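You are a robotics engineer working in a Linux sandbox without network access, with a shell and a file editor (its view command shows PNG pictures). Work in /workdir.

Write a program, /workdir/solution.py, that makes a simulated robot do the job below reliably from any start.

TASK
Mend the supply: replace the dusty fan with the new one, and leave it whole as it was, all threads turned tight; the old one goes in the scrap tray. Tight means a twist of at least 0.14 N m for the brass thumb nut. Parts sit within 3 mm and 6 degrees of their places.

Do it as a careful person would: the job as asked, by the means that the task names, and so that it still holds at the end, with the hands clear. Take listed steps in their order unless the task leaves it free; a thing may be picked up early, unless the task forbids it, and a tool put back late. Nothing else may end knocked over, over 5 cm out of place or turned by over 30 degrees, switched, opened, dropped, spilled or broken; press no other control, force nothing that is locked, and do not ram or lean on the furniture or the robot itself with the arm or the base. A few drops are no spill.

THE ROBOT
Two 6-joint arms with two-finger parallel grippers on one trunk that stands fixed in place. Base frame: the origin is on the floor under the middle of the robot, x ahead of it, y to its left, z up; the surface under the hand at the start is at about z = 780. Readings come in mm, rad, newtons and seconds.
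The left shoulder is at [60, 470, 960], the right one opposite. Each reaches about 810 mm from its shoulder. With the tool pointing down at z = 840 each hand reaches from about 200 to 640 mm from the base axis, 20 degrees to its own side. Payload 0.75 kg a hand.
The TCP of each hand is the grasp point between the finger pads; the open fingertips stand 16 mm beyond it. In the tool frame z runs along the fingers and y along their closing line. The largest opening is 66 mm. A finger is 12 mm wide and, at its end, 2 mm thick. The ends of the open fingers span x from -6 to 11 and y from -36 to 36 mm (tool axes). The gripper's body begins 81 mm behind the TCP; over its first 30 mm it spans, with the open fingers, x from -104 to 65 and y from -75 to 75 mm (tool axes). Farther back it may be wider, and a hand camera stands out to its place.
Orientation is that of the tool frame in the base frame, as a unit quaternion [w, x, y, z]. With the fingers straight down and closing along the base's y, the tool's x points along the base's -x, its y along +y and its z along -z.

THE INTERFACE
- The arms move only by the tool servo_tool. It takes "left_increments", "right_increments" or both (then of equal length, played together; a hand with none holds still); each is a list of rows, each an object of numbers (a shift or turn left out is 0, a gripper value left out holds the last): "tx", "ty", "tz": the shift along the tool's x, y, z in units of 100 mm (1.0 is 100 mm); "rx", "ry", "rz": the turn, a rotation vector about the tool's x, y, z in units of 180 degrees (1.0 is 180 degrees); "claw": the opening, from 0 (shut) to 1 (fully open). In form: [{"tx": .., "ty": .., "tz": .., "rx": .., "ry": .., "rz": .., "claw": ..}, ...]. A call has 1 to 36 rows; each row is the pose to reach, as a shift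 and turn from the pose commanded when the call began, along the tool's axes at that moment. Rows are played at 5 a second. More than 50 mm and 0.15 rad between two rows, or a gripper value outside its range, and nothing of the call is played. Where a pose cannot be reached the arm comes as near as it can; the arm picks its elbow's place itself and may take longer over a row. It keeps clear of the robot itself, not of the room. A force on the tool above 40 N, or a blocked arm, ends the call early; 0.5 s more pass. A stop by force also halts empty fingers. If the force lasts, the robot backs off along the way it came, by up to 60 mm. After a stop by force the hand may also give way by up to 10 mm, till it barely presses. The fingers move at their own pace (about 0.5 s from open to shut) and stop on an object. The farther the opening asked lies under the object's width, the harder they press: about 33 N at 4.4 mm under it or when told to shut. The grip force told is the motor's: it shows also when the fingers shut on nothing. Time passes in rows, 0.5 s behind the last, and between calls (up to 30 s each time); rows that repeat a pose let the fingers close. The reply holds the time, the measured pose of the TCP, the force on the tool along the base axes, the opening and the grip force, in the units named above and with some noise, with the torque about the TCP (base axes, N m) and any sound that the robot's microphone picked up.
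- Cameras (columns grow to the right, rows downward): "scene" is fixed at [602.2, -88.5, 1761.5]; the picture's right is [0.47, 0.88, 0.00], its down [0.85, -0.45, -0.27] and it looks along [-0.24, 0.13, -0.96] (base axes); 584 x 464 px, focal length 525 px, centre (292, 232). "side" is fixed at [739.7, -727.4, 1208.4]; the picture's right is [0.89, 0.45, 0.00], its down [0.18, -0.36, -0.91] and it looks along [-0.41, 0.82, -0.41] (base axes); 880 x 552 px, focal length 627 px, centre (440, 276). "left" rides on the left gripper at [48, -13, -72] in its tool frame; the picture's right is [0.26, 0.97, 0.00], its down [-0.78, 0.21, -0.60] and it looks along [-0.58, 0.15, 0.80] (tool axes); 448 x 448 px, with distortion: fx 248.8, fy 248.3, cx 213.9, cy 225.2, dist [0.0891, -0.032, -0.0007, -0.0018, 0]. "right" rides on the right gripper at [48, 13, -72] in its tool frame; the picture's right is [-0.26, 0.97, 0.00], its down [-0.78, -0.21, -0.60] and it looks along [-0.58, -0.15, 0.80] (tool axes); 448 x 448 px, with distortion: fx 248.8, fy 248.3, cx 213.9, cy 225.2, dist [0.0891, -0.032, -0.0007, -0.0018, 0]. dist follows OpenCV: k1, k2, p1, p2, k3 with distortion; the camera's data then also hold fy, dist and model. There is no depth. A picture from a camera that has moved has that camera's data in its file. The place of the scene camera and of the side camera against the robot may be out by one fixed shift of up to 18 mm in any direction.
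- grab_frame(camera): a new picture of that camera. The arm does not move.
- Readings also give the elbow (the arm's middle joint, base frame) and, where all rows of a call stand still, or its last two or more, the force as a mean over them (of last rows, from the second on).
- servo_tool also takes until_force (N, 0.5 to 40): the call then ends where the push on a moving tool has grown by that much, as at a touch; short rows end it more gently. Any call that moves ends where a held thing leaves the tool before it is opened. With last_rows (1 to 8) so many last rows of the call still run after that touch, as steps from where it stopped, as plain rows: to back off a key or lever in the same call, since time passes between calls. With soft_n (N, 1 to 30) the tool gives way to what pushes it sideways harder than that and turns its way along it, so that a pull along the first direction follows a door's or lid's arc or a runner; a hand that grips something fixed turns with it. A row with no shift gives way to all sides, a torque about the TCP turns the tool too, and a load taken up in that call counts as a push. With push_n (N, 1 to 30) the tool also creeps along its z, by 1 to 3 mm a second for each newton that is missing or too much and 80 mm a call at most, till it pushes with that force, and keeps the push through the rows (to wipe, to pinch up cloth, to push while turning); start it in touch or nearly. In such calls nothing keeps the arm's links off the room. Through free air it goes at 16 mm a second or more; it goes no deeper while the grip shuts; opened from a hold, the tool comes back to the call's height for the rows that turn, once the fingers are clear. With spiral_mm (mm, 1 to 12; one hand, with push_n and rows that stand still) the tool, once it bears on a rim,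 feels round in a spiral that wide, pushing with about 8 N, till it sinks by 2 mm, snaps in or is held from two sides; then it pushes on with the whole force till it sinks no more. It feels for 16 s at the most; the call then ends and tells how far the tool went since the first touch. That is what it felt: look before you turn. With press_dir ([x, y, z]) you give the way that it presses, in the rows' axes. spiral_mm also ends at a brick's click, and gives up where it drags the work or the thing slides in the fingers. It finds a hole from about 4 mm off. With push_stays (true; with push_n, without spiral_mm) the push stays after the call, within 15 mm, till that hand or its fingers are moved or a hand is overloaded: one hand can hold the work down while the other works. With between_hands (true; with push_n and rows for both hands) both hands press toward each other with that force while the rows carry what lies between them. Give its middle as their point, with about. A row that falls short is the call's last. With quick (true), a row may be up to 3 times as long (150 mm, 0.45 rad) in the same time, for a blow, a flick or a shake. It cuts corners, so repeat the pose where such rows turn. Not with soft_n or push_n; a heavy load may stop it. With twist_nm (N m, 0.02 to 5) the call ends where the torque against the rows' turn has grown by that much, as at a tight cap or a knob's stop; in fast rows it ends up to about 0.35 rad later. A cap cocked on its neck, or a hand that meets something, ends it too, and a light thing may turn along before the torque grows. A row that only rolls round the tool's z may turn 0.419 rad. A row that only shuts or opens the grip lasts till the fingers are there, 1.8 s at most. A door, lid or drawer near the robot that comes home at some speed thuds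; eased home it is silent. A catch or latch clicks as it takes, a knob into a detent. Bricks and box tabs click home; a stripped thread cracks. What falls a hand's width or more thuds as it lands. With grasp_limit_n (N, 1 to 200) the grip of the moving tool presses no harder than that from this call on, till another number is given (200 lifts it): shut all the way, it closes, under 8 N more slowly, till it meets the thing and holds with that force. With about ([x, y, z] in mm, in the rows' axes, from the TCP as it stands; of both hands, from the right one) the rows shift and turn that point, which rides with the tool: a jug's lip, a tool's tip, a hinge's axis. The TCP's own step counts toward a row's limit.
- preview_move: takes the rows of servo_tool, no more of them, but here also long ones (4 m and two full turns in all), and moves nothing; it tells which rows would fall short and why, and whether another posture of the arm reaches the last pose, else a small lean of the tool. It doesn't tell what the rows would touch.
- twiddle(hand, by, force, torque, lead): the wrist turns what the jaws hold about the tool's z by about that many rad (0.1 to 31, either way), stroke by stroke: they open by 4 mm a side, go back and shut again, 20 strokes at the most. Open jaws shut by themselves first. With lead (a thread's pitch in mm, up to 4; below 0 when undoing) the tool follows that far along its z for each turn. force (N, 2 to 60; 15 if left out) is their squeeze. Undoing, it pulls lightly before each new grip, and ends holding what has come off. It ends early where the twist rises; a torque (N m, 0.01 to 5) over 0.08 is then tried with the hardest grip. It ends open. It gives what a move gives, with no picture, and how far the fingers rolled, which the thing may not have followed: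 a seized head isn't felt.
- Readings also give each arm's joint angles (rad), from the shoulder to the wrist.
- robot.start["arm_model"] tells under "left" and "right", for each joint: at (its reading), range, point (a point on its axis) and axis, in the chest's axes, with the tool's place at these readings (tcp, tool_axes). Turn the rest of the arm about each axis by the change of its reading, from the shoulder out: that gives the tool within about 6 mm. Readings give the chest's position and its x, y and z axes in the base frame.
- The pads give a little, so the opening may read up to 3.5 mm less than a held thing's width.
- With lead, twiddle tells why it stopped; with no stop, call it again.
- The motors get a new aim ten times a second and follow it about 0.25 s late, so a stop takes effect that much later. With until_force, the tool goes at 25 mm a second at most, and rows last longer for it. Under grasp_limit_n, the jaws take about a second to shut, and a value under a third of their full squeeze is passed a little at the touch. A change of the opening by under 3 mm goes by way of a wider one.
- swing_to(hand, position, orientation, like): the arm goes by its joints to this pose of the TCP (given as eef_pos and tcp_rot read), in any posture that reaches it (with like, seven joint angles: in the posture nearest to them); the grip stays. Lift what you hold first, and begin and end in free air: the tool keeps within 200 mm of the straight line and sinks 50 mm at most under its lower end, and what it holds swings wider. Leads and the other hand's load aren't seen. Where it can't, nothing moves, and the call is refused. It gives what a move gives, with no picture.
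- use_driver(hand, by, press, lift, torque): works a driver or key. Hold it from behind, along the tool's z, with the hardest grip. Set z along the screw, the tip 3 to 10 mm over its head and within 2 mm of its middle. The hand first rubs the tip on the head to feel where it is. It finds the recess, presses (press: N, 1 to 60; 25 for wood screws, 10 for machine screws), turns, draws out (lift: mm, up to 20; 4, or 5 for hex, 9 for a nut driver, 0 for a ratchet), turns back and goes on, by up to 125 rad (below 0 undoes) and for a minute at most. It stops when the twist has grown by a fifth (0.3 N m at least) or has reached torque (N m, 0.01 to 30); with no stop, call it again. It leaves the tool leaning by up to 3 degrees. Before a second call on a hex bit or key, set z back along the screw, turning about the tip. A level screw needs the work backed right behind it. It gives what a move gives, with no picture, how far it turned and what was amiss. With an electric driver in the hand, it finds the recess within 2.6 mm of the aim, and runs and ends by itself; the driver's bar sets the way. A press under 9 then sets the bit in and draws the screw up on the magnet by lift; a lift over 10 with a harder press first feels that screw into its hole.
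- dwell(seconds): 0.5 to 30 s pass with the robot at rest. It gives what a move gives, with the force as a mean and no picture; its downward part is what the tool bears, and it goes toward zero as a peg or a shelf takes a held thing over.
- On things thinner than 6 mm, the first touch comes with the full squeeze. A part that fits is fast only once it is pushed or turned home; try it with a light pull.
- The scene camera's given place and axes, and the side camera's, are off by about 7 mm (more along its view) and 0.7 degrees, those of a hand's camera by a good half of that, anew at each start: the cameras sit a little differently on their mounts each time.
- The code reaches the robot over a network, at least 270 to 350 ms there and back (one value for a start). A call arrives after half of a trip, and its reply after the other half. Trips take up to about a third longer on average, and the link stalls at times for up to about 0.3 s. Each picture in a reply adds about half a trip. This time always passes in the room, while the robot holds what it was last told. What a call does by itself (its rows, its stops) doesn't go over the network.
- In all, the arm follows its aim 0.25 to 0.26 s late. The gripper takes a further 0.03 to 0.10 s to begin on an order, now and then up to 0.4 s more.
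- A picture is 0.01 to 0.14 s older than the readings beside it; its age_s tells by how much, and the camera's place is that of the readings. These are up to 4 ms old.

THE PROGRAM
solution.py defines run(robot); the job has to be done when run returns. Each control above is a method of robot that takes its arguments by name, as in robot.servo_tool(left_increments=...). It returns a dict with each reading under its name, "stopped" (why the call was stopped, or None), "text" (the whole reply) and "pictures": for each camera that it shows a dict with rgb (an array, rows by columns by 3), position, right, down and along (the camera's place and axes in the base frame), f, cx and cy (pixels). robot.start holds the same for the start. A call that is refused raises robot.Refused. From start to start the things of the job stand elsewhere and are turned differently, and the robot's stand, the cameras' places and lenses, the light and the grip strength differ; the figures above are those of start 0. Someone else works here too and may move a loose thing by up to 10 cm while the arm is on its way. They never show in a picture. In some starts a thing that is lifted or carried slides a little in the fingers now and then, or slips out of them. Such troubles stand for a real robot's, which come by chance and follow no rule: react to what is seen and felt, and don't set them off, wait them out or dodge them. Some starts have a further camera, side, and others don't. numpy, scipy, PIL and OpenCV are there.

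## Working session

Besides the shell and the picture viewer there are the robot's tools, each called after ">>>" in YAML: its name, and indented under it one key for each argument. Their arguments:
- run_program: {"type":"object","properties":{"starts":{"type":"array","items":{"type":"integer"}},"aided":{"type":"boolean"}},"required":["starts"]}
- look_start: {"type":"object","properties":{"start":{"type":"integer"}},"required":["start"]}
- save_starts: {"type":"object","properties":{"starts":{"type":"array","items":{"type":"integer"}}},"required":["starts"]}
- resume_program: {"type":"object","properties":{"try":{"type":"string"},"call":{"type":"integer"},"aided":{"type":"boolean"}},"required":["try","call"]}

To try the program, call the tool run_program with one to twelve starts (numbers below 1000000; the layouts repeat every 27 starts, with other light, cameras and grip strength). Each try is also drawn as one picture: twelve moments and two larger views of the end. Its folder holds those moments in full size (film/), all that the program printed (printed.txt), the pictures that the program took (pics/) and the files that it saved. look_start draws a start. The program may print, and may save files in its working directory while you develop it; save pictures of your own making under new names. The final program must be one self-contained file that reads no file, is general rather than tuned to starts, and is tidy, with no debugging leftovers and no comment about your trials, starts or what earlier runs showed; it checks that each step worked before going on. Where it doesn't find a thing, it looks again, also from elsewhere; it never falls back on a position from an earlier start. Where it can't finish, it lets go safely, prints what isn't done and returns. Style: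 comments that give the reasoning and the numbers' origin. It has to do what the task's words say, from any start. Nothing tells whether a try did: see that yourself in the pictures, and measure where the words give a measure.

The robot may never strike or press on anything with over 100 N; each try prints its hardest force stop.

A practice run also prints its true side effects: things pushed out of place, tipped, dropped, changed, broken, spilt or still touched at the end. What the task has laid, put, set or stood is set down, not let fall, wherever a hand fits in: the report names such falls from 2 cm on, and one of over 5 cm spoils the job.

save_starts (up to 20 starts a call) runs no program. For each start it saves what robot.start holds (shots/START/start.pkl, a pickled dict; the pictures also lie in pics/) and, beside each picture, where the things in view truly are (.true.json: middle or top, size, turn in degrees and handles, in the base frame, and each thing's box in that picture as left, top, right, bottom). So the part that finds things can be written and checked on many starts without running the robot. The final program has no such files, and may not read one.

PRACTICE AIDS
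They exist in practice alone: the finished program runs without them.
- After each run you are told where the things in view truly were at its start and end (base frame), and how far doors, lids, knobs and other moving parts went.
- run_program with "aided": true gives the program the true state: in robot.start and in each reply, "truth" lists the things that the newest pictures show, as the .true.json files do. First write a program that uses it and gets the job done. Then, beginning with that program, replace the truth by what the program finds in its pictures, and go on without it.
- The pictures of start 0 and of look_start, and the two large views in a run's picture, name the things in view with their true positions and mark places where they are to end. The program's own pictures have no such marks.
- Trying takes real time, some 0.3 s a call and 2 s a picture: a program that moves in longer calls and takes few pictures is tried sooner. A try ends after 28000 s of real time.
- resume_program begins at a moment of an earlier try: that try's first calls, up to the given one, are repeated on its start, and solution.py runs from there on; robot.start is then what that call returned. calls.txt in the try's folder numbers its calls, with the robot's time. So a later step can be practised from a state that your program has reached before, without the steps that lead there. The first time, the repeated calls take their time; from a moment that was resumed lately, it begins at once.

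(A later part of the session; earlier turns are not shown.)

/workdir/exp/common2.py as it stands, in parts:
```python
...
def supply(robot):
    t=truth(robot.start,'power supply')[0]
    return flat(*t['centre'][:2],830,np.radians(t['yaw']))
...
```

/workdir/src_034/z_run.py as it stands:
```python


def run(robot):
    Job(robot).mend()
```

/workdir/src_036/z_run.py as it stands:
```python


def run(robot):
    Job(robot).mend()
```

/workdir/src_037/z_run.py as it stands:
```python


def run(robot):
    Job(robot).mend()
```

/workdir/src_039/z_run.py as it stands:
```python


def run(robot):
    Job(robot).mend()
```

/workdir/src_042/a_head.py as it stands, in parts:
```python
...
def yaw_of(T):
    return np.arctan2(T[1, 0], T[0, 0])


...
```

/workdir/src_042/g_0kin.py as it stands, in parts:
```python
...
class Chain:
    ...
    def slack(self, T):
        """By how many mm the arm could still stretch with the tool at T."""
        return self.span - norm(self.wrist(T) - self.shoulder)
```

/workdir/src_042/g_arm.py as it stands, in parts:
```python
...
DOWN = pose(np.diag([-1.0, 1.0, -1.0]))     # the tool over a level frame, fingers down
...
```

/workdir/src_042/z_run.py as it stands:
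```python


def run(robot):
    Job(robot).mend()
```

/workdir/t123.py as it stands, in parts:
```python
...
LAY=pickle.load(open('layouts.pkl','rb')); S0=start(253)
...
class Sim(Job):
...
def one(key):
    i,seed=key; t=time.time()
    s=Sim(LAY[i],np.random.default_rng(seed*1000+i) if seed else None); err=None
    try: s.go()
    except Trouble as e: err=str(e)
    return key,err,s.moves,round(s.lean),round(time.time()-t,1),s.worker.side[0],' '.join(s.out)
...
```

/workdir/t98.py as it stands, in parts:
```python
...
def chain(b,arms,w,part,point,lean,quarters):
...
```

```bash
cd /workdir && cat src/i_hands.py
```

```text
# ---------------------------------------------------------------------------------------------
# Finding things, taking them and setting them down
# ---------------------------------------------------------------------------------------------

TRAVEL = TABLE_Z + 140      # a carried part then passes 25 mm over the nuts
LEANING = 130.0             # the reach that a hand of 200 mm gains by leaning 40 degrees


def backed_off(T, distance):
    return T @ shift(0, 0, -distance)


class Hands:
    """Both arms at the bench.  One works at a time, while the other rests before its shoulder."""

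    def __init__(self, robot):
        self.robot, latest = robot, dict(robot.start)
        self.arms = [Arm(robot, side, latest) for side in ("left", "right")]
        self.bench = Bench()
        self.supply = self.bench.supply
        self.label = None       # the old fan's print, as it lay on the supply

    # --- moving about

    @staticmethod
    def rest_pose(arm):
        return flat(320, 0.95 * arm.chain.shoulder[1], 1010, 0) @ DOWN

    @staticmethod
    def rise(arm):
        """Up to the height for travel.  After a stop, a swing on the spot makes the leads good again."""
        if arm.tool[2, 3] < TRAVEL - 8:
            arm.raise_by(TRAVEL - arm.tool[2, 3], step=15)
        if arm.lead_before_stop is not None:
            arm.swing(arm.joints)

    def park(self, arm):
        if norm(difference(self.rest_pose(arm), arm.tool)[:2]) > 40:
            self.rise(arm)
            arm.move(self.rest_pose(arm))

    def travel(self, arm, goal, gap=None):
        """Up, across and down to a pose, with the other arm out of the way."""
        self.park(self.arms[arm is self.arms[0]])
        self.rise(arm)
        arm.move(shift(0, 0, max(TRAVEL - goal[2, 3], 0)) @ goal, gap)
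        if goal[2, 3] < TRAVEL - 3:
            arm.move(goal, step=18)

    @staticmethod
    def align(arm, look, goal, side, height, turn=3.0, tries=10):
        """Looks and corrects till the tool, or the part in it, is at goal() within these mm and
        degrees.  The bounds widen with each try, up to twice as much.

        A fine correction tilts the tool, so a miss of over 7 mm or a tilt that has built up takes a
        full move.  Joints that break free overshoot, so a correction aims 15 % short."""
        for attempt in range(tries + 1):
            look()
            carried = arm.hold if arm.held else np.eye(4)
            target = arm.leaned(goal() @ inv(carried))
            d = difference(target @ carried, arm.tool @ carried)
            miss = max(norm(d[:2]) / side, abs(d[2]) / height, np.degrees(abs(d[5])) / turn)
            if norm(d[:3]) > 7 or np.degrees(norm(d[3:5])) > 2.5 + 0.5 * attempt:
                arm.move(target, step=8)
            elif miss < 1 + (attempt / tries) ** 2:
                return
            else:
                arm.correct(0.85 * d, 0.7 * height)
        raise Trouble(f"the {arm.side} hand does not settle in its place")

    # --- looking

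    def scene(self):
        for arm in self.arms:
            self.park(arm)
        return View(self.robot.grab_frame(camera="scene")["pictures"]["scene"])

    def sightings(self, finder):
        """Where a finder sees its thing: from the scene camera, and then from the hands held high."""
        place = finder(self.scene())
        if place is not None:
            yield shift(*self.bench.offset) @ place
        for part_way, arm in itertools.product((0.35, 0.05, 0.65), self.arms):
            self.travel(arm, flat(230, part_way * arm.chain.shoulder[1], 1060, 0) @ DOWN)
            place = finder(arm.picture())
            if place is not None:
                yield place

    def see_supply(self, arm, doubt=8):
        """Takes the supply's place from a new picture, and gives that picture.  It is light and
        stands loose, so any touch may have moved it.  A fit to anything else scores 0.55 at most."""
        for _ in range(2):
            view = arm.picture()
            fit = self.supply.fit(view, inv(arm.camera) @ self.supply.place, arm.in_front(), doubt)
            if fit.score >= 0.65:
                seat = fit.T @ shift(*SEAT)
                arm.level_by(seat)
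                arm.gauge_by(seat, TABLE_Z + LID_HEIGHT)
                self.supply.place = arm.sees(seat, TABLE_Z + LID_HEIGHT) @ shift(*-SEAT)
                return view
        raise Unseen("supply")

    def visit_supply(self, arm, gap=None):
        """Looks at the supply from either side, from where the whole lid is in the picture; failing
        that, wherever else it is sighted."""
        last = self.supply.place
        for place in itertools.chain([last], self.sightings(supply_in_scene)):
            self.supply.place = place
            poses = [self.supply.at((12, 0), 92, yaw) for yaw in ACROSS]
            for T in sorted((T for T in poses if arm.chain.slack(T) > -LEANING), key=lambda T: abs(roll_at(arm, T))):
                self.travel(arm, T, gap)
                with contextlib.suppress(Unseen):
                    return self.see_supply(arm, 45)
            self.supply.place = last
        raise Unseen("supply")

    def fit_part(self, arm, view, part, place, doubt, turn=15):
        """A part within doubt (mm) and turn (degrees) of this place, in the camera's frame; or None.
        Unless it has tumbled, it has to lie level at that height, as far as the readings' errors tell:
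        they may be out by 9 degrees, and by 14 mm and a further tenth of the way across from the camera."""
        sigma = (30, 30, 4, 2, 2, 0.01) if part.kind.round else (30, 30, 6, 2, 2, 10)
        # No thing lies within the outline of another: a fan's hub looks much like a nut.
        others = [(other.place, other.kind.half[0] + 4) for other in self.bench.loose([part, self.bench.tray])]
        if part in self.bench.nuts:
            others += [(self.supply.at(STUDS[stud], NUT_SEATED), NUT_RADIUS + 4) for stud in self.supply.nuts]
        # Blur, or dust of the wood's colour, can cost guard and fans a third of their score; on a wrong
        # thing they reach 0.5 at most.  A nut and the tray have few edges, and need more.
        best, least = None, 0.72 if part.kind in (NUT, TRAY) else 0.6
        # From some sides a nut glints white, so only a wide search insists on its colour.
        may_glint = part.kind.round and doubt < 50
        hidden = view.mask(arm.in_front() + self.supply.solids_over(part.kind.top_at(place), arm.camera))
        search = view, inv(arm.camera) @ place, hidden, doubt
        for fit in part.kind.tumbled_fits(*search) if part.tumbled else part.kind.fits(*search, sigma, turn):
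            seen = arm.camera @ fit.T
            lies = (abs(seen[2, 3] - place[2, 3]) < 14 + 0.1 * norm((seen - arm.camera)[:2, 3]) and tilt_of(seen) < 9
                    and (part.kind is TRAY or all(norm((seen - T)[:3, 3]) > far for T, far in others)))
            if (fit.score >= least and (lies or part.tumbled)
                    and (may_glint or part.kind.has_its_colour(view, fit.T, hidden))):
                best, least = fit.T, fit.score
                if least >= 0.8:
                    break
        return best @ self.right_way_round(view, best) if best is not None and part.kind is NEW_FAN else best

    def right_way_round(self, view, T):
        """The quarter turn that makes the new fan's label read as the old one's did.  The seat has
        contacts on one side, so the fan has to go on that way round.  The right turn leads the others
        by 0.25 or more in a clear picture; a blurred one leaves the turn as it was."""
        turns = [flat(0, 0, 0, yaw) for yaw in QUARTERS]
        marks = [likeness(label_print(view, T @ turn), self.label) for turn in turns]
        second, best = np.sort(marks)[-2:]
        return turns[np.argmax(marks)] if best > second + 0.15 else np.eye(4)

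    def see_part(self, arm, part, doubts=(8, 30)):
        """Takes a lying part's place from a new picture.  One that was moved far may have any turn."""
        view = arm.picture()
        for doubt in doubts:
            turn = 15 if doubt < 60 else 180 / max(part.kind.symmetry, 1)
            T = self.fit_part(arm, view, part, part.place, doubt, turn)
            if T is not None and part.tumbled:
                part.place = arm.camera @ T
                return view
            if T is not None:
                # A nut is too small to show its tilt, and it shows its distance only from close by.
                if not part.kind.round:
                    arm.level_by(T)
                if not part.kind.round or norm(T[:3, 3]) < 140:
                    arm.gauge_by(T, part.place[2, 3])
                part.place = arm.sees(T, part.place[2, 3])
                return view
        raise Unseen(part.kind.name)

    def find(self, arm, part, hover):
        """Looks for a part from a pose over its last place.  It may have been moved by 100 mm, or
        have rolled; so failing that, from the scene camera and from two rings round that place."""
        if arm.chain.slack(hover) > -LEANING:
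            self.travel(arm, hover, None if arm.held else FULL_GAP)
            with contextlib.suppress(Unseen):
                return self.see_part(arm, part, (45, 125))
        last, finder = part.place, {NEW_FAN: new_fan_in_scene, TRAY: tray_in_scene}.get(part.kind)
        sighted = self.sightings(finder) if finder else iter(())
        around = [(0, 0)] + [(far, bearing) for far in (70, 150) for bearing in QUARTERS]
        guesses = itertools.chain(((place, 0) for place in itertools.islice(sighted, 1)),
                                  ((shift(*rot((0, 0, b))[:, 0] * far) @ last, b) for far, b in around),
                                  ((place, 0) for place in sighted))
        for place, bearing in guesses:
            above = flat(*place[:2, 3], TRAVEL + 25, bearing) @ DOWN
            looker = arm if arm.held else max(self.arms, key=lambda a: a.chain.slack(above) + 60 * (a is arm))
            if looker.chain.slack(above) > -LEANING:
                self.travel(looker, above, None if looker.held else FULL_GAP)
                part.place = place
                with contextlib.suppress(Unseen):
                    return self.see_part(looker, part, (100,))
                part.place = last
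        raise Unseen(part.kind.name)

    @staticmethod
    def see_held(arm, view):
        """Measures how the part sits in the jaws; gives whether it shows.  The pads leave it free
        to slide along them and to pivot about their closing line."""
        kind = HELD_NUT if arm.held.kind.round else arm.held.kind
        sigma = (3, 0.5, 1.5, 0.7, 3, 0.01) if kind.round else (3, 3, 3, 3, 3, 2)
        hidden, best = view.mask(arm.fingers()), None
        for pivot, z, x in itertools.product(np.radians([0, 10, -10]), (0, 4, -4), (0, 4, -4, 8, -8)):
            slid = shift(x, 0, z) @ shift(*PADS) @ pose(rot((0, pivot, 0))) @ shift(*-PADS)
            guess = arm.mount @ slid @ arm.hold
            fit = kind.refined(view, guess, hidden, sigma, guess)
            # Another pose has to fit clearly better to be believed.
            best = fit if best is None or fit.score > best.score + 0.05 else best
            if best.score >= 0.8:
                break
        if best.score >= 0.65:
            arm.hold = inv(arm.mount) @ best.T
        return best.score >= 0.65

    # --- carrying

    def fetch(self, part, plan):
        """Takes a lying part by the route that plan(arms) gives once the part has been seen.

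        It is seen from 115 mm, where the picture takes in any likely error, and then from 65 mm.
        Each look may change the best route.  If that is to the other arm, it stays with that one:
        the arms see a place some mm apart, and would else send each other to and fro."""
        arms = self.arms
        route = plan(arms)
        for _ in range(3):
            arm = route.arm if route else max(arms, key=lambda a: a.chain.slack(part.place @ DOWN))
            upright = flat(*part.place[:3, 3], yaw_of(part.place)) @ grasp(part.kind, 0)
            self.find(arm, part, backed_off(part.place @ route.grasp if route else upright, 115))
            route = plan(arms)
            if route and route.arm is arm:
                self.travel(arm, backed_off(part.place @ route.grasp, 65), FULL_GAP)
                self.see_part(arm, part, (20, 125))
                route = plan(arms)
            if route and route.arm is arm:
                break
            route = route or plan(self.arms)
            arms = [route.arm] if route else self.arms
        else:
            raise Trouble(f"no hand can get at the {part.kind.name}")
        G = route.grasp
        if norm(difference(backed_off(part.place @ G, 65), arm.tool) / [20, 20, 20, 0.3, 0.3, 0.3]) > 1:
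            self.travel(arm, backed_off(part.place @ G, 65))
            self.see_part(arm, part)
        self.close_in(arm, part.kind, lambda: part.place @ G, lambda: self.see_part(arm, part))
        arm.grip(part, part.place)
        arm.raise_by(45, step=8)
        part.place, part.tumbled = None, False
        return route

    def close_in(self, arm, kind, goal, look):
        """Lowers the open jaws round a part till the tool is at goal().  They are lined up while the
        fingertips are still over the part's top.  A free move ends 7 mm short at the most; if this
        one is shorter, a finger stands on the part, and going on would tip it over."""
        for _ in range(3):
            arm.move(backed_off(goal(), 28), kind.opening, step=12)
            self.align(arm, look, lambda: backed_off(goal(), 28), 2.2, 3.5)
            arm.move(backed_off(goal(), 4), step=7)
            if (inv(goal()) @ arm.tool)[2, 3] > -4 - 9:
                return self.align(arm, look, goal, 1.2 if kind.round else 1.8, 1.5)
        raise Trouble(f"the {arm.side} hand does not get round the {kind.name}")

    def set_down(self, arm, goal, gap):
        """Lowers the held part on to a level place till it is borne, lets go, and sees that it lies there."""
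        part = arm.held
        self.travel(arm, shift(0, 0, 45) @ goal @ inv(arm.hold))
        self.see_held(arm, arm.picture())
        arm.move(shift(0, 0, 7) @ goal @ inv(arm.hold), step=6, free=False)
        # The readings' error in height differs by up to 4 mm from place to place.
        borne_at = arm.touch_down((arm.tool @ arm.hold - goal)[2, 3] + 10) - 10
        if abs(borne_at) > 8:
            self.bench.keep_off(goal)
            raise Trouble(f"the {part.kind.name} is not borne at the height of its place")
        lying = arm.tool @ arm.hold
        part.place = flat(*lying[:2, 3], goal[2, 3], yaw_of(lying))
        arm.let_go(gap)
        arm.raise_by(40, step=10)
        self.see_part(arm, part)

    def lay_aside(self, arm, taker, quarters=QUARTERS):
        """Lays the held part on the table for the arm called taker, which will take it in one of these turns."""
        part = arm.held
        route = self.bench.onto_table(part, arm.tool @ arm.hold, [Route(arm, inv(arm.hold), None, 0)], taker, quarters)
        if route is None:
            raise Trouble(f"there is no free place for the {part.kind.name}")
        self.set_down(arm, route.goal, part.kind.opening)
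```

```bash
cd /workdir && ./build.sh src/z_run.py && ./lint.sh && cat > t129.py <<'E'
from t123 import *
for i,seed in [(181,11),(181,12),(181,5),(181,0),(154,0),(208,0),(235,0),(262,0)]:
    if i not in LAY: continue
    s=Sim(LAY[i],np.random.default_rng(seed*1000+i) if seed else None)
    b=s.bench
    print(i,seed,'tray',np.round(b.tray.place[:3,3]),round(np.degrees(yaw_of(b.tray.place))),'slack',[round(a.chain.slack(b.tray.place@DOWN)) for a in s.arms],'supply',np.round(s.supply.place[:3,3]),'fan',np.round(b.new_fan.place[:3,3]),'off',np.round(b.offset))
    print('   ',one((i,seed)))
sl=sorted((round(max(a.chain.slack(LAY[i]['tray']@DOWN) for a in s.arms)),i) for i in LAY)
print(sl[:30])
E
python3 t129.py; ls runs | grep -E "start(181|154|208|235|262|19|46|73|100|127)$"
```

```text
undefined attrs {'sum'}
undefined names {'cv2', 'itertools', 'refusal', 'np', 'collections', 'Rotation', 'contextlib', 'trouble'}
unused {'run'}
181 11 tray [692. -81. 780.] 48 slack [-233, -137] supply [ 485. -111.  830.] fan [520. 167. 780.] off [ 22. -16.   0.]
    ((181, 11), 'the old fan cannot be brought to the tray', 8, 0, 2.2, 'r', 'thu>552,-236 thu>442,-256 gua>512,-316 dus>432,-356 r0 dus>432,-356 r0 dus>432,-356 r0 dus>432,-356 r0 dus>432,-356')
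181 12 tray [674. -46. 780.] 48 slack [-197, -141] supply [467. -76. 830.] fan [502. 201. 780.] off [ 4. 19.  0.]
    ((181, 12), 'the old fan cannot be brought to the tray', 8, 0, 2.1, 'r', 'thu>544,-201 thu>424,-231 gua>504,-281 dus>414,-311 r0 dus>414,-311 r0 dus>414,-311 r0 dus>414,-311 r0 dus>414,-311')
181 5 tray [677. -74. 780.] 48 slack [-217, -128] supply [ 470. -104.  830.] fan [505. 174. 780.] off [ 7. -9.  0.]
    ((181, 5), None, 7, 0, 1.0, 'r', 'thu>537,-229 thu>427,-239 gua>497,-309 dus>597,-339 r44 dus>671,-81 l0 new>417,21 r12 new>597,-339 r0 r0 r0 r0')
181 0 tray [670. -65. 780.] 48 slack [-206, -127] supply [462. -95. 830.] fan [498. 182. 780.] off [0. 0. 0.]
    ((181, 0), None, 7, 0, 1.1, 'r', 'thu>550,-210 thu>420,-230 gua>500,-290 dus>420,-330 r44 dus>663,-72 l0 new>410,30 r12 new>410,-320 r0 r0 r0 r0')
154 0 tray [645. -72. 780.] 48 slack [-192, -102] supply [ 438. -100.  830.] fan [475. 175. 780.] off [0. 0. 0.]
    ((154, 0), None, 6, 8, 0.8, 'r', 'thu>530,-210 thu>420,-250 gua>500,-300 dus>400,-330 r40 dus>645,-72 l0 new>390,30 r8 r0 r0 r0')
208 0 tray [ 652. -102.  780.] 48 slack [-218, -92] supply [ 448. -130.  830.] fan [485. 145. 780.] off [0. 0. 0.]
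    ((208, 0), None, 6, 8, 1.1, 'r', 'thu>540,-240 thu>410,-280 gua>490,-320 dus>600,-350 r36 dus>652,-102 l0 new>400,10 r8 r0 r0 r0')
235 0 tray [645. -85. 780.] 48 slack [-201, -95] supply [ 442. -115.  830.] fan [475. 158. 780.] off [0. 0. 0.]
    ((235, 0), None, 6, 0, 0.7, 'r', 'thu>540,-220 thu>400,-250 gua>480,-290 dus>590,-330 r36 dus>645,-85 l0 new>390,10 r0 r0 r0 r0')
262 0 tray [ 650. -100.  780.] 48 slack [-215, -91] supply [ 450. -128.  830.] fan [485. 142. 780.] off [0. 0. 0.]
    ((262, 0), None, 6, 8, 1.1, 'r', 'thu>540,-240 thu>410,-270 gua>490,-320 dus>600,-340 r36 dus>650,-100 l0 new>400,10 r8 r0 r0 r0')
[(-127, 181), (-109, 127), (-105, 19), (-102, 154), (-95, 235), (-92, 73), (-92, 208), (-91, 262), (-49, 112), (-48, 247), (-47, 184), (-45, 218), (-43, 130), (-42, 110), (-42, 193), (-41, 166), (-40, 4), (-38, 164), (-36, 139), (-36, 191), (-35, 2), (-31, 76), (-30, 220), (-29, 22), (-21, 157), (-19, 238), (-15, 20), (-15, 74), (-14, 182), (-13, 137)]
012_start19
014_start73
018_start19
022_start127
029_start154
036_start181
037_start208
040_start235
042_start262
```

```bash
cd /workdir && cp -r src src_045 && cp solution.py solution_045.py && md5sum solution.py && tail -6 solution.py
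```

```text
67d1bf7fb8aea6c17369683da1f05cc3  solution.py
        left = [step[0] for step in self.to_do()]
        print("Not done: " + ", ".join(left) + "." if left else "The supply is mended.")


def run(robot):
    Job(robot).mend()
```

>>> run_program:
  starts: [271,272,273,274,275,276,277,278,279,280,281,282]

```text
start 271: the program ran to its end; ended at 1004 s after 553 calls; force stops 0; side effects: none; picture: runs/045_start271/film.png
truly, at the start (base frame, mm): power supply middle [464.0, -31.0, 822.0], turned -135.0 degrees; new fan middle [420.0, 131.0, 790.0], turned 144.0 degrees; fan guard middle [446.0, -49.0, 853.0], turned -135.0 degrees; brass thumb nut middle [446.0, -20.0, 864.0], turned -135.0 degrees; brass thumb nut middle [446.0, -77.0, 864.0], turned -135.0 degrees; dusty fan middle [446.0, -49.0, 840.0], turned -135.0 degrees; scrap top [369.0, -222.0, 784.0], turned -57.0 degrees; scrap tray middle [369.0, -222.0, 794.0], turned -57.0 degrees
truly, at the end (base frame, mm): power supply middle [453.0, -39.0, 822.0], turned -135.0 degrees; new fan middle [436.0, -55.0, 840.0], turned -135.0 degrees; fan guard middle [435.0, -57.0, 853.0], turned -135.0 degrees; brass thumb nut middle [436.0, -28.0, 864.0], turned 174.0 degrees; brass thumb nut middle [436.0, -85.0, 864.0], turned 106.0 degrees; dusty fan middle [368.0, -222.0, 794.0], turned 123.0 degrees; scrap top [370.0, -222.0, 784.0], turned -57.0 degrees; scrap tray middle [370.0, -222.0, 794.0], turned -57.0 degrees
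truly, parts that move: test key slides from 0 (shut) to 2 (open) mm: -0 at the start, -0 to -0 on the way, -0 at the end
The supply is mended.

start 272: the program ran to its end; ended at 952 s after 536 calls; force stops 0; side effects: none; picture: runs/045_start272/film.png
truly, at the start (base frame, mm): power supply middle [441.0, 145.0, 822.0], turned -108.0 degrees; new fan middle [601.0, 99.0, 790.0], turned 79.0 degrees; fan guard middle [433.0, 121.0, 853.0], turned -108.0 degrees; brass thumb nut middle [420.0, 146.0, 864.0], turned -108.0 degrees; brass thumb nut middle [446.0, 96.0, 864.0], turned -108.0 degrees; dusty fan middle [433.0, 121.0, 840.0], turned -108.0 degrees; scrap top [513.0, -25.0, 784.0], turned -89.0 degrees; scrap tray middle [513.0, -25.0, 794.0], turned -89.0 degrees
truly, at the end (base frame, mm): power supply middle [438.0, 144.0, 822.0], turned -108.0 degrees; new fan middle [430.0, 121.0, 840.0], turned -108.0 degrees; fan guard middle [431.0, 120.0, 853.0], turned -108.0 degrees; brass thumb nut middle [418.0, 146.0, 864.0], turned 84.0 degrees; brass thumb nut middle [443.0, 95.0, 864.0], turned 87.0 degrees; dusty fan middle [506.0, -23.0, 794.0], turned 68.0 degrees; scrap top [511.0, -26.0, 784.0], turned -89.0 degrees
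truly, parts that move: test key slides from 0 (shut) to 2 (open) mm: -0 at the start, -0 to -0 on the way, -0 at the end
The supply is mended.

start 273: the program ran to its end; ended at 1279 s after 740 calls; force stops 0; side effects: none; picture: runs/045_start273/film.png
truly, at the start (base frame, mm): power supply middle [493.0, 83.0, 822.0], turned -131.0 degrees; new fan middle [662.0, 143.0, 790.0], turned -126.0 degrees; fan guard middle [476.0, 64.0, 853.0], turned -131.0 degrees; brass thumb nut middle [475.0, 92.0, 864.0], turned -131.0 degrees; brass thumb nut middle [478.0, 36.0, 864.0], turned -131.0 degrees; dusty fan middle [476.0, 64.0, 840.0], turned -131.0 degrees; scrap top [549.0, -157.0, 784.0], turned -115.0 degrees; scrap tray middle [549.0, -157.0, 794.0], turned -115.0 degrees
truly, at the end (base frame, mm): power supply middle [485.0, 81.0, 822.0], turned -132.0 degrees; new fan middle [469.0, 63.0, 840.0], turned -132.0 degrees; fan guard middle [468.0, 63.0, 853.0], turned -132.0 degrees; brass thumb nut middle [467.0, 91.0, 864.0], turned 97.0 degrees; brass thumb nut middle [469.0, 35.0, 864.0], turned 76.0 degrees; dusty fan middle [546.0, -159.0, 794.0], turned -24.0 degrees; scrap top [549.0, -157.0, 784.0], turned -115.0 degrees; scrap tray middle [549.0, -157.0, 794.0], turned -115.0 degrees
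truly, parts that move: test key slides from 0 (shut) to 2 (open) mm: -0 at the start, -0 to -0 on the way, -0 at the end
Trouble at 'take off the far nut': the left hand does not settle in its place.
Trouble at 'scrap the old fan': the dusty fan is not to be seen.
The supply is mended.

start 274: the program ran to its end; ended at 1008 s after 559 calls; force stops 0; side effects: none; picture: runs/045_start274/film.png
truly, at the start (base frame, mm): power supply middle [392.0, -16.0, 822.0], turned -114.0 degrees; new fan middle [614.0, 200.0, 790.0], turned -148.0 degrees; fan guard middle [382.0, -38.0, 853.0], turned -114.0 degrees; brass thumb nut middle [372.0, -12.0, 864.0], turned -114.0 degrees; brass thumb nut middle [391.0, -65.0, 864.0], turned -114.0 degrees; dusty fan middle [382.0, -38.0, 840.0], turned -114.0 degrees; scrap top [569.0, -55.0, 784.0], turned 150.0 degrees; scrap tray middle [569.0, -55.0, 794.0], turned 150.0 degrees
truly, at the end (base frame, mm): power supply middle [383.0, -21.0, 822.0], turned -110.0 degrees; new fan middle [374.0, -46.0, 840.0], turned -110.0 degrees; fan guard middle [374.0, -46.0, 853.0], turned -110.0 degrees; brass thumb nut middle [362.0, -19.0, 864.0], turned -117.0 degrees; brass thumb nut middle [386.0, -71.0, 864.0], turned 110.0 degrees; dusty fan middle [564.0, -58.0, 794.0], turned -30.0 degrees; scrap top [569.0, -54.0, 784.0], turned 150.0 degrees
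truly, parts that move: test key slides from 0 (shut) to 2 (open) mm: -0 at the start, -0 to -0 on the way, -0 at the end
The supply is mended.

start 275: the program ran to its end; ended at 1145 s after 647 calls; force stops 0; side effects: none; picture: runs/045_start275/film.png
truly, at the start (base frame, mm): power supply middle [460.0, -15.0, 822.0], turned -110.0 degrees; new fan middle [452.0, 153.0, 790.0], turned 128.0 degrees; fan guard middle [452.0, -39.0, 853.0], turned -110.0 degrees; brass thumb nut middle [440.0, -13.0, 864.0], turned -110.0 degrees; brass thumb nut middle [464.0, -64.0, 864.0], turned -110.0 degrees; dusty fan middle [452.0, -39.0, 840.0], turned -110.0 degrees; scrap top [488.0, -215.0, 784.0], turned -107.0 degrees; scrap tray middle [488.0, -215.0, 794.0], turned -107.0 degrees
truly, at the end (base frame, mm): power supply middle [454.0, -24.0, 822.0], turned -109.0 degrees; new fan middle [445.0, -48.0, 840.0], turned -109.0 degrees; fan guard middle [445.0, -48.0, 853.0], turned -109.0 degrees; brass thumb nut middle [434.0, -22.0, 864.0], turned 176.0 degrees; brass thumb nut middle [458.0, -73.0, 864.0], turned -46.0 degrees; dusty fan middle [487.0, -215.0, 794.0], turned 73.0 degrees; scrap top [488.0, -215.0, 784.0], turned -107.0 degrees; scrap tray middle [488.0, -215.0, 794.0], turned -107.0 degrees
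truly, parts that move: test key slides from 0 (shut) to 2 (open) mm: -0 at the start, -0 to -0 on the way, -0 at the end
The supply is mended.

start 276: the program ran to its end; ended at 969 s after 496 calls; force stops 0; side effects: none; picture: runs/045_start276/film.png
truly, at the start (base frame, mm): power supply middle [383.0, 95.0, 822.0], turned -71.0 degrees; new fan middle [511.0, 208.0, 790.0], turned -1.0 degrees; fan guard middle [391.0, 71.0, 853.0], turned -71.0 degrees; brass thumb nut middle [366.0, 83.0, 864.0], turned -71.0 degrees; brass thumb nut middle [417.0, 59.0, 864.0], turned -71.0 degrees; dusty fan middle [391.0, 71.0, 840.0], turned -71.0 degrees; scrap top [541.0, -140.0, 784.0], turned 26.0 degrees; scrap tray middle [541.0, -140.0, 794.0], turned 26.0 degrees
truly, at the end (base frame, mm): power supply middle [379.0, 98.0, 822.0], turned -73.0 degrees; new fan middle [386.0, 74.0, 840.0], turned -73.0 degrees; fan guard middle [386.0, 74.0, 853.0], turned -73.0 degrees; brass thumb nut middle [361.0, 87.0, 864.0], turned 43.0 degrees; brass thumb nut middle [412.0, 61.0, 864.0], turned 49.0 degrees; dusty fan middle [541.0, -141.0, 794.0], turned -65.0 degrees; scrap top [541.0, -140.0, 784.0], turned 26.0 degrees; scrap tray middle [541.0, -140.0, 794.0], turned 26.0 degrees
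truly, parts that move: node 4 power button slides from 0 (shut) to 1 (open) mm: -0 at the start, -0 to -0 on the way, -0 at the end; test key slides from 0 (shut) to 2 (open) mm: -0 at the start, -0 to -0 on the way, -0 at the end
Trouble at 'put on the near nut': the thumb nut is not to be seen.
The supply is mended.

start 277: the program ran to its end; ended at 1196 s after 660 calls; force stops 0; side effects: none; picture: runs/045_start277/film.png
truly, at the start (base frame, mm): power supply middle [433.0, 80.0, 822.0], turned -95.0 degrees; new fan middle [541.0, 27.0, 790.0], turned 2.0 degrees; fan guard middle [431.0, 55.0, 853.0], turned -95.0 degrees; brass thumb nut middle [413.0, 77.0, 864.0], turned -95.0 degrees; brass thumb nut middle [449.0, 33.0, 864.0], turned -95.0 degrees; dusty fan middle [431.0, 55.0, 840.0], turned -95.0 degrees; scrap top [515.0, -147.0, 784.0], turned -107.0 degrees; scrap tray middle [515.0, -147.0, 794.0], turned -107.0 degrees
truly, at the end (base frame, mm): power supply middle [423.0, 85.0, 822.0], turned -95.0 degrees; new fan middle [421.0, 60.0, 840.0], turned -95.0 degrees; fan guard middle [420.0, 60.0, 853.0], turned -95.0 degrees; brass thumb nut middle [403.0, 82.0, 864.0], turned 23.0 degrees; brass thumb nut middle [439.0, 39.0, 864.0], turned 39.0 degrees; dusty fan middle [516.0, -151.0, 794.0], turned 72.0 degrees; scrap top [515.0, -147.0, 784.0], turned -108.0 degrees; scrap tray middle [515.0, -147.0, 794.0], turned -108.0 degrees
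truly, parts that move: node 4 power button slides from 0 (shut) to 1 (open) mm: -0 at the start, -0 to -0 on the way, -0 at the end
Trouble at 'put on the near nut': the thumb nut is not to be seen.
The supply is mended.

start 278: the program ran to its end; ended at 957 s after 516 calls; force stops 0; side effects: none; picture: runs/045_start278/film.png
truly, at the start (base frame, mm): power supply middle [476.0, -70.0, 822.0], turned -112.0 degrees; new fan middle [541.0, 159.0, 790.0], turned -41.0 degrees; fan guard middle [467.0, -93.0, 853.0], turned -112.0 degrees; brass thumb nut middle [456.0, -67.0, 864.0], turned -112.0 degrees; brass thumb nut middle [478.0, -119.0, 864.0], turned -112.0 degrees; dusty fan middle [467.0, -93.0, 840.0], turned -112.0 degrees; scrap top [504.0, -255.0, 784.0], turned -73.0 degrees; scrap tray middle [504.0, -255.0, 794.0], turned -73.0 degrees
truly, at the end (base frame, mm): power supply middle [464.0, -74.0, 822.0], turned -108.0 degrees; new fan middle [455.0, -98.0, 840.0], turned -108.0 degrees; fan guard middle [455.0, -97.0, 853.0], turned -108.0 degrees; brass thumb nut middle [443.0, -72.0, 864.0], turned 89.0 degrees; brass thumb nut middle [469.0, -123.0, 864.0], turned 117.0 degrees; dusty fan middle [501.0, -255.0, 794.0], turned -162.0 degrees; scrap top [504.0, -255.0, 784.0], turned -73.0 degrees; scrap tray middle [504.0, -255.0, 794.0], turned -73.0 degrees
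truly, parts that move: node 4 power button slides from 0 (shut) to 1 (open) mm: -0 at the start, -0 to -0 on the way, -0 at the end
The supply is mended.

start 279: the program ran to its end; ended at 931 s after 490 calls; force stops 0; side effects: none; picture: runs/045_start279/film.png
truly, at the start (base frame, mm): power supply middle [422.0, 132.0, 822.0], turned -102.0 degrees; new fan middle [536.0, -27.0, 790.0], turned -114.0 degrees; fan guard middle [416.0, 107.0, 853.0], turned -102.0 degrees; brass thumb nut middle [401.0, 131.0, 864.0], turned -102.0 degrees; brass thumb nut middle [432.0, 83.0, 864.0], turned -102.0 degrees; dusty fan middle [416.0, 107.0, 840.0], turned -102.0 degrees; scrap top [405.0, -165.0, 784.0], turned -57.0 degrees; scrap tray middle [405.0, -165.0, 794.0], turned -57.0 degrees
truly, at the end (base frame, mm): power supply middle [411.0, 131.0, 822.0], turned -109.0 degrees; new fan middle [403.0, 108.0, 840.0], turned -109.0 degrees; fan guard middle [403.0, 108.0, 853.0], turned -109.0 degrees; brass thumb nut middle [390.0, 133.0, 864.0], turned 103.0 degrees; brass thumb nut middle [415.0, 82.0, 864.0], turned 73.0 degrees; dusty fan middle [403.0, -165.0, 794.0], turned 123.0 degrees; scrap top [405.0, -165.0, 784.0], turned -57.0 degrees; scrap tray middle [405.0, -165.0, 794.0], turned -57.0 degrees
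truly, parts that move: node 4 power button slides from 0 (shut) to 1 (open) mm: -0 at the start, -0 to -0 on the way, -0 at the end
The supply is mended.

start 280: the program ran to its end; ended at 983 s after 570 calls; force stops 0; side effects: none; picture: runs/045_start280/film.png
truly, at the start (base frame, mm): power supply middle [349.0, -3.0, 822.0], turned -119.0 degrees; new fan middle [474.0, 136.0, 790.0], turned -46.0 degrees; fan guard middle [337.0, -25.0, 853.0], turned -119.0 degrees; brass thumb nut middle [329.0, 2.0, 864.0], turned -119.0 degrees; brass thumb nut middle [345.0, -52.0, 864.0], turned -119.0 degrees; dusty fan middle [337.0, -25.0, 840.0], turned -119.0 degrees; scrap top [375.0, -220.0, 784.0], turned -96.0 degrees; scrap tray middle [375.0, -220.0, 794.0], turned -96.0 degrees
truly, at the end (base frame, mm): power supply middle [348.0, -8.0, 822.0], turned -119.0 degrees; new fan middle [336.0, -31.0, 840.0], turned -119.0 degrees; fan guard middle [335.0, -30.0, 853.0], turned -119.0 degrees; brass thumb nut middle [328.0, -3.0, 864.0], turned 87.0 degrees; brass thumb nut middle [344.0, -57.0, 864.0], turned 87.0 degrees; dusty fan middle [375.0, -221.0, 794.0], turned 85.0 degrees; scrap top [375.0, -220.0, 784.0], turned -96.0 degrees; scrap tray middle [375.0, -220.0, 794.0], turned -96.0 degrees
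truly, parts that move: test key slides from 0 (shut) to 2 (open) mm: -0 at the start, -0 to -0 on the way, -0 at the end
The supply is mended.

start 281: the program ran to its end; ended at 957 s after 509 calls; force stops 0; side effects: none; picture: runs/045_start281/film.png
truly, at the start (base frame, mm): power supply middle [396.0, -65.0, 822.0], turned -63.0 degrees; new fan middle [527.0, 62.0, 790.0], turned 103.0 degrees; fan guard middle [408.0, -87.0, 853.0], turned -63.0 degrees; brass thumb nut middle [381.0, -78.0, 864.0], turned -63.0 degrees; brass thumb nut middle [434.0, -96.0, 864.0], turned -63.0 degrees; dusty fan middle [408.0, -87.0, 840.0], turned -63.0 degrees; scrap top [376.0, -247.0, 784.0], turned -89.0 degrees; scrap tray middle [376.0, -247.0, 794.0], turned -89.0 degrees
truly, at the end (base frame, mm): power supply middle [393.0, -70.0, 822.0], turned -65.0 degrees; new fan middle [403.0, -93.0, 840.0], turned -65.0 degrees; fan guard middle [403.0, -93.0, 853.0], turned -65.0 degrees; brass thumb nut middle [377.0, -83.0, 864.0], turned -118.0 degrees; brass thumb nut middle [430.0, -103.0, 864.0], turned 163.0 degrees; dusty fan middle [374.0, -248.0, 794.0], turned 92.0 degrees; scrap top [376.0, -247.0, 784.0], turned -89.0 degrees; scrap tray middle [376.0, -247.0, 794.0], turned -89.0 degrees
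truly, parts that move: test key slides from 0 (shut) to 2 (open) mm: -0 at the start, -0 to -0 on the way, -0 at the end
Trouble at 'take off the guard': the guard slipped out of the right hand.
The supply is mended.

start 282: the program ran to its end; ended at 1012 s after 553 calls; force stops 0; side effects: none; picture: runs/045_start282/film.png
truly, at the start (base frame, mm): power supply middle [437.0, 83.0, 822.0], turned -133.0 degrees; new fan middle [353.0, -91.0, 790.0], turned -50.0 degrees; fan guard middle [420.0, 65.0, 853.0], turned -133.0 degrees; brass thumb nut middle [419.0, 93.0, 864.0], turned -133.0 degrees; brass thumb nut middle [422.0, 36.0, 864.0], turned -133.0 degrees; dusty fan middle [420.0, 65.0, 840.0], turned -133.0 degrees; scrap top [425.0, -257.0, 784.0], turned -65.0 degrees; scrap tray middle [425.0, -257.0, 794.0], turned -65.0 degrees
truly, at the end (base frame, mm): power supply middle [427.0, 85.0, 822.0], turned -140.0 degrees; new fan middle [409.0, 69.0, 840.0], turned -140.0 degrees; fan guard middle [408.0, 70.0, 853.0], turned -140.0 degrees; brass thumb nut middle [411.0, 97.0, 864.0], turned 89.0 degrees; brass thumb nut middle [406.0, 41.0, 864.0], turned -2.0 degrees; dusty fan middle [423.0, -257.0, 794.0], turned 115.0 degrees; scrap top [425.0, -257.0, 784.0], turned -65.0 degrees; scrap tray middle [425.0, -257.0, 794.0], turned -65.0 degrees
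The supply is mended.
```

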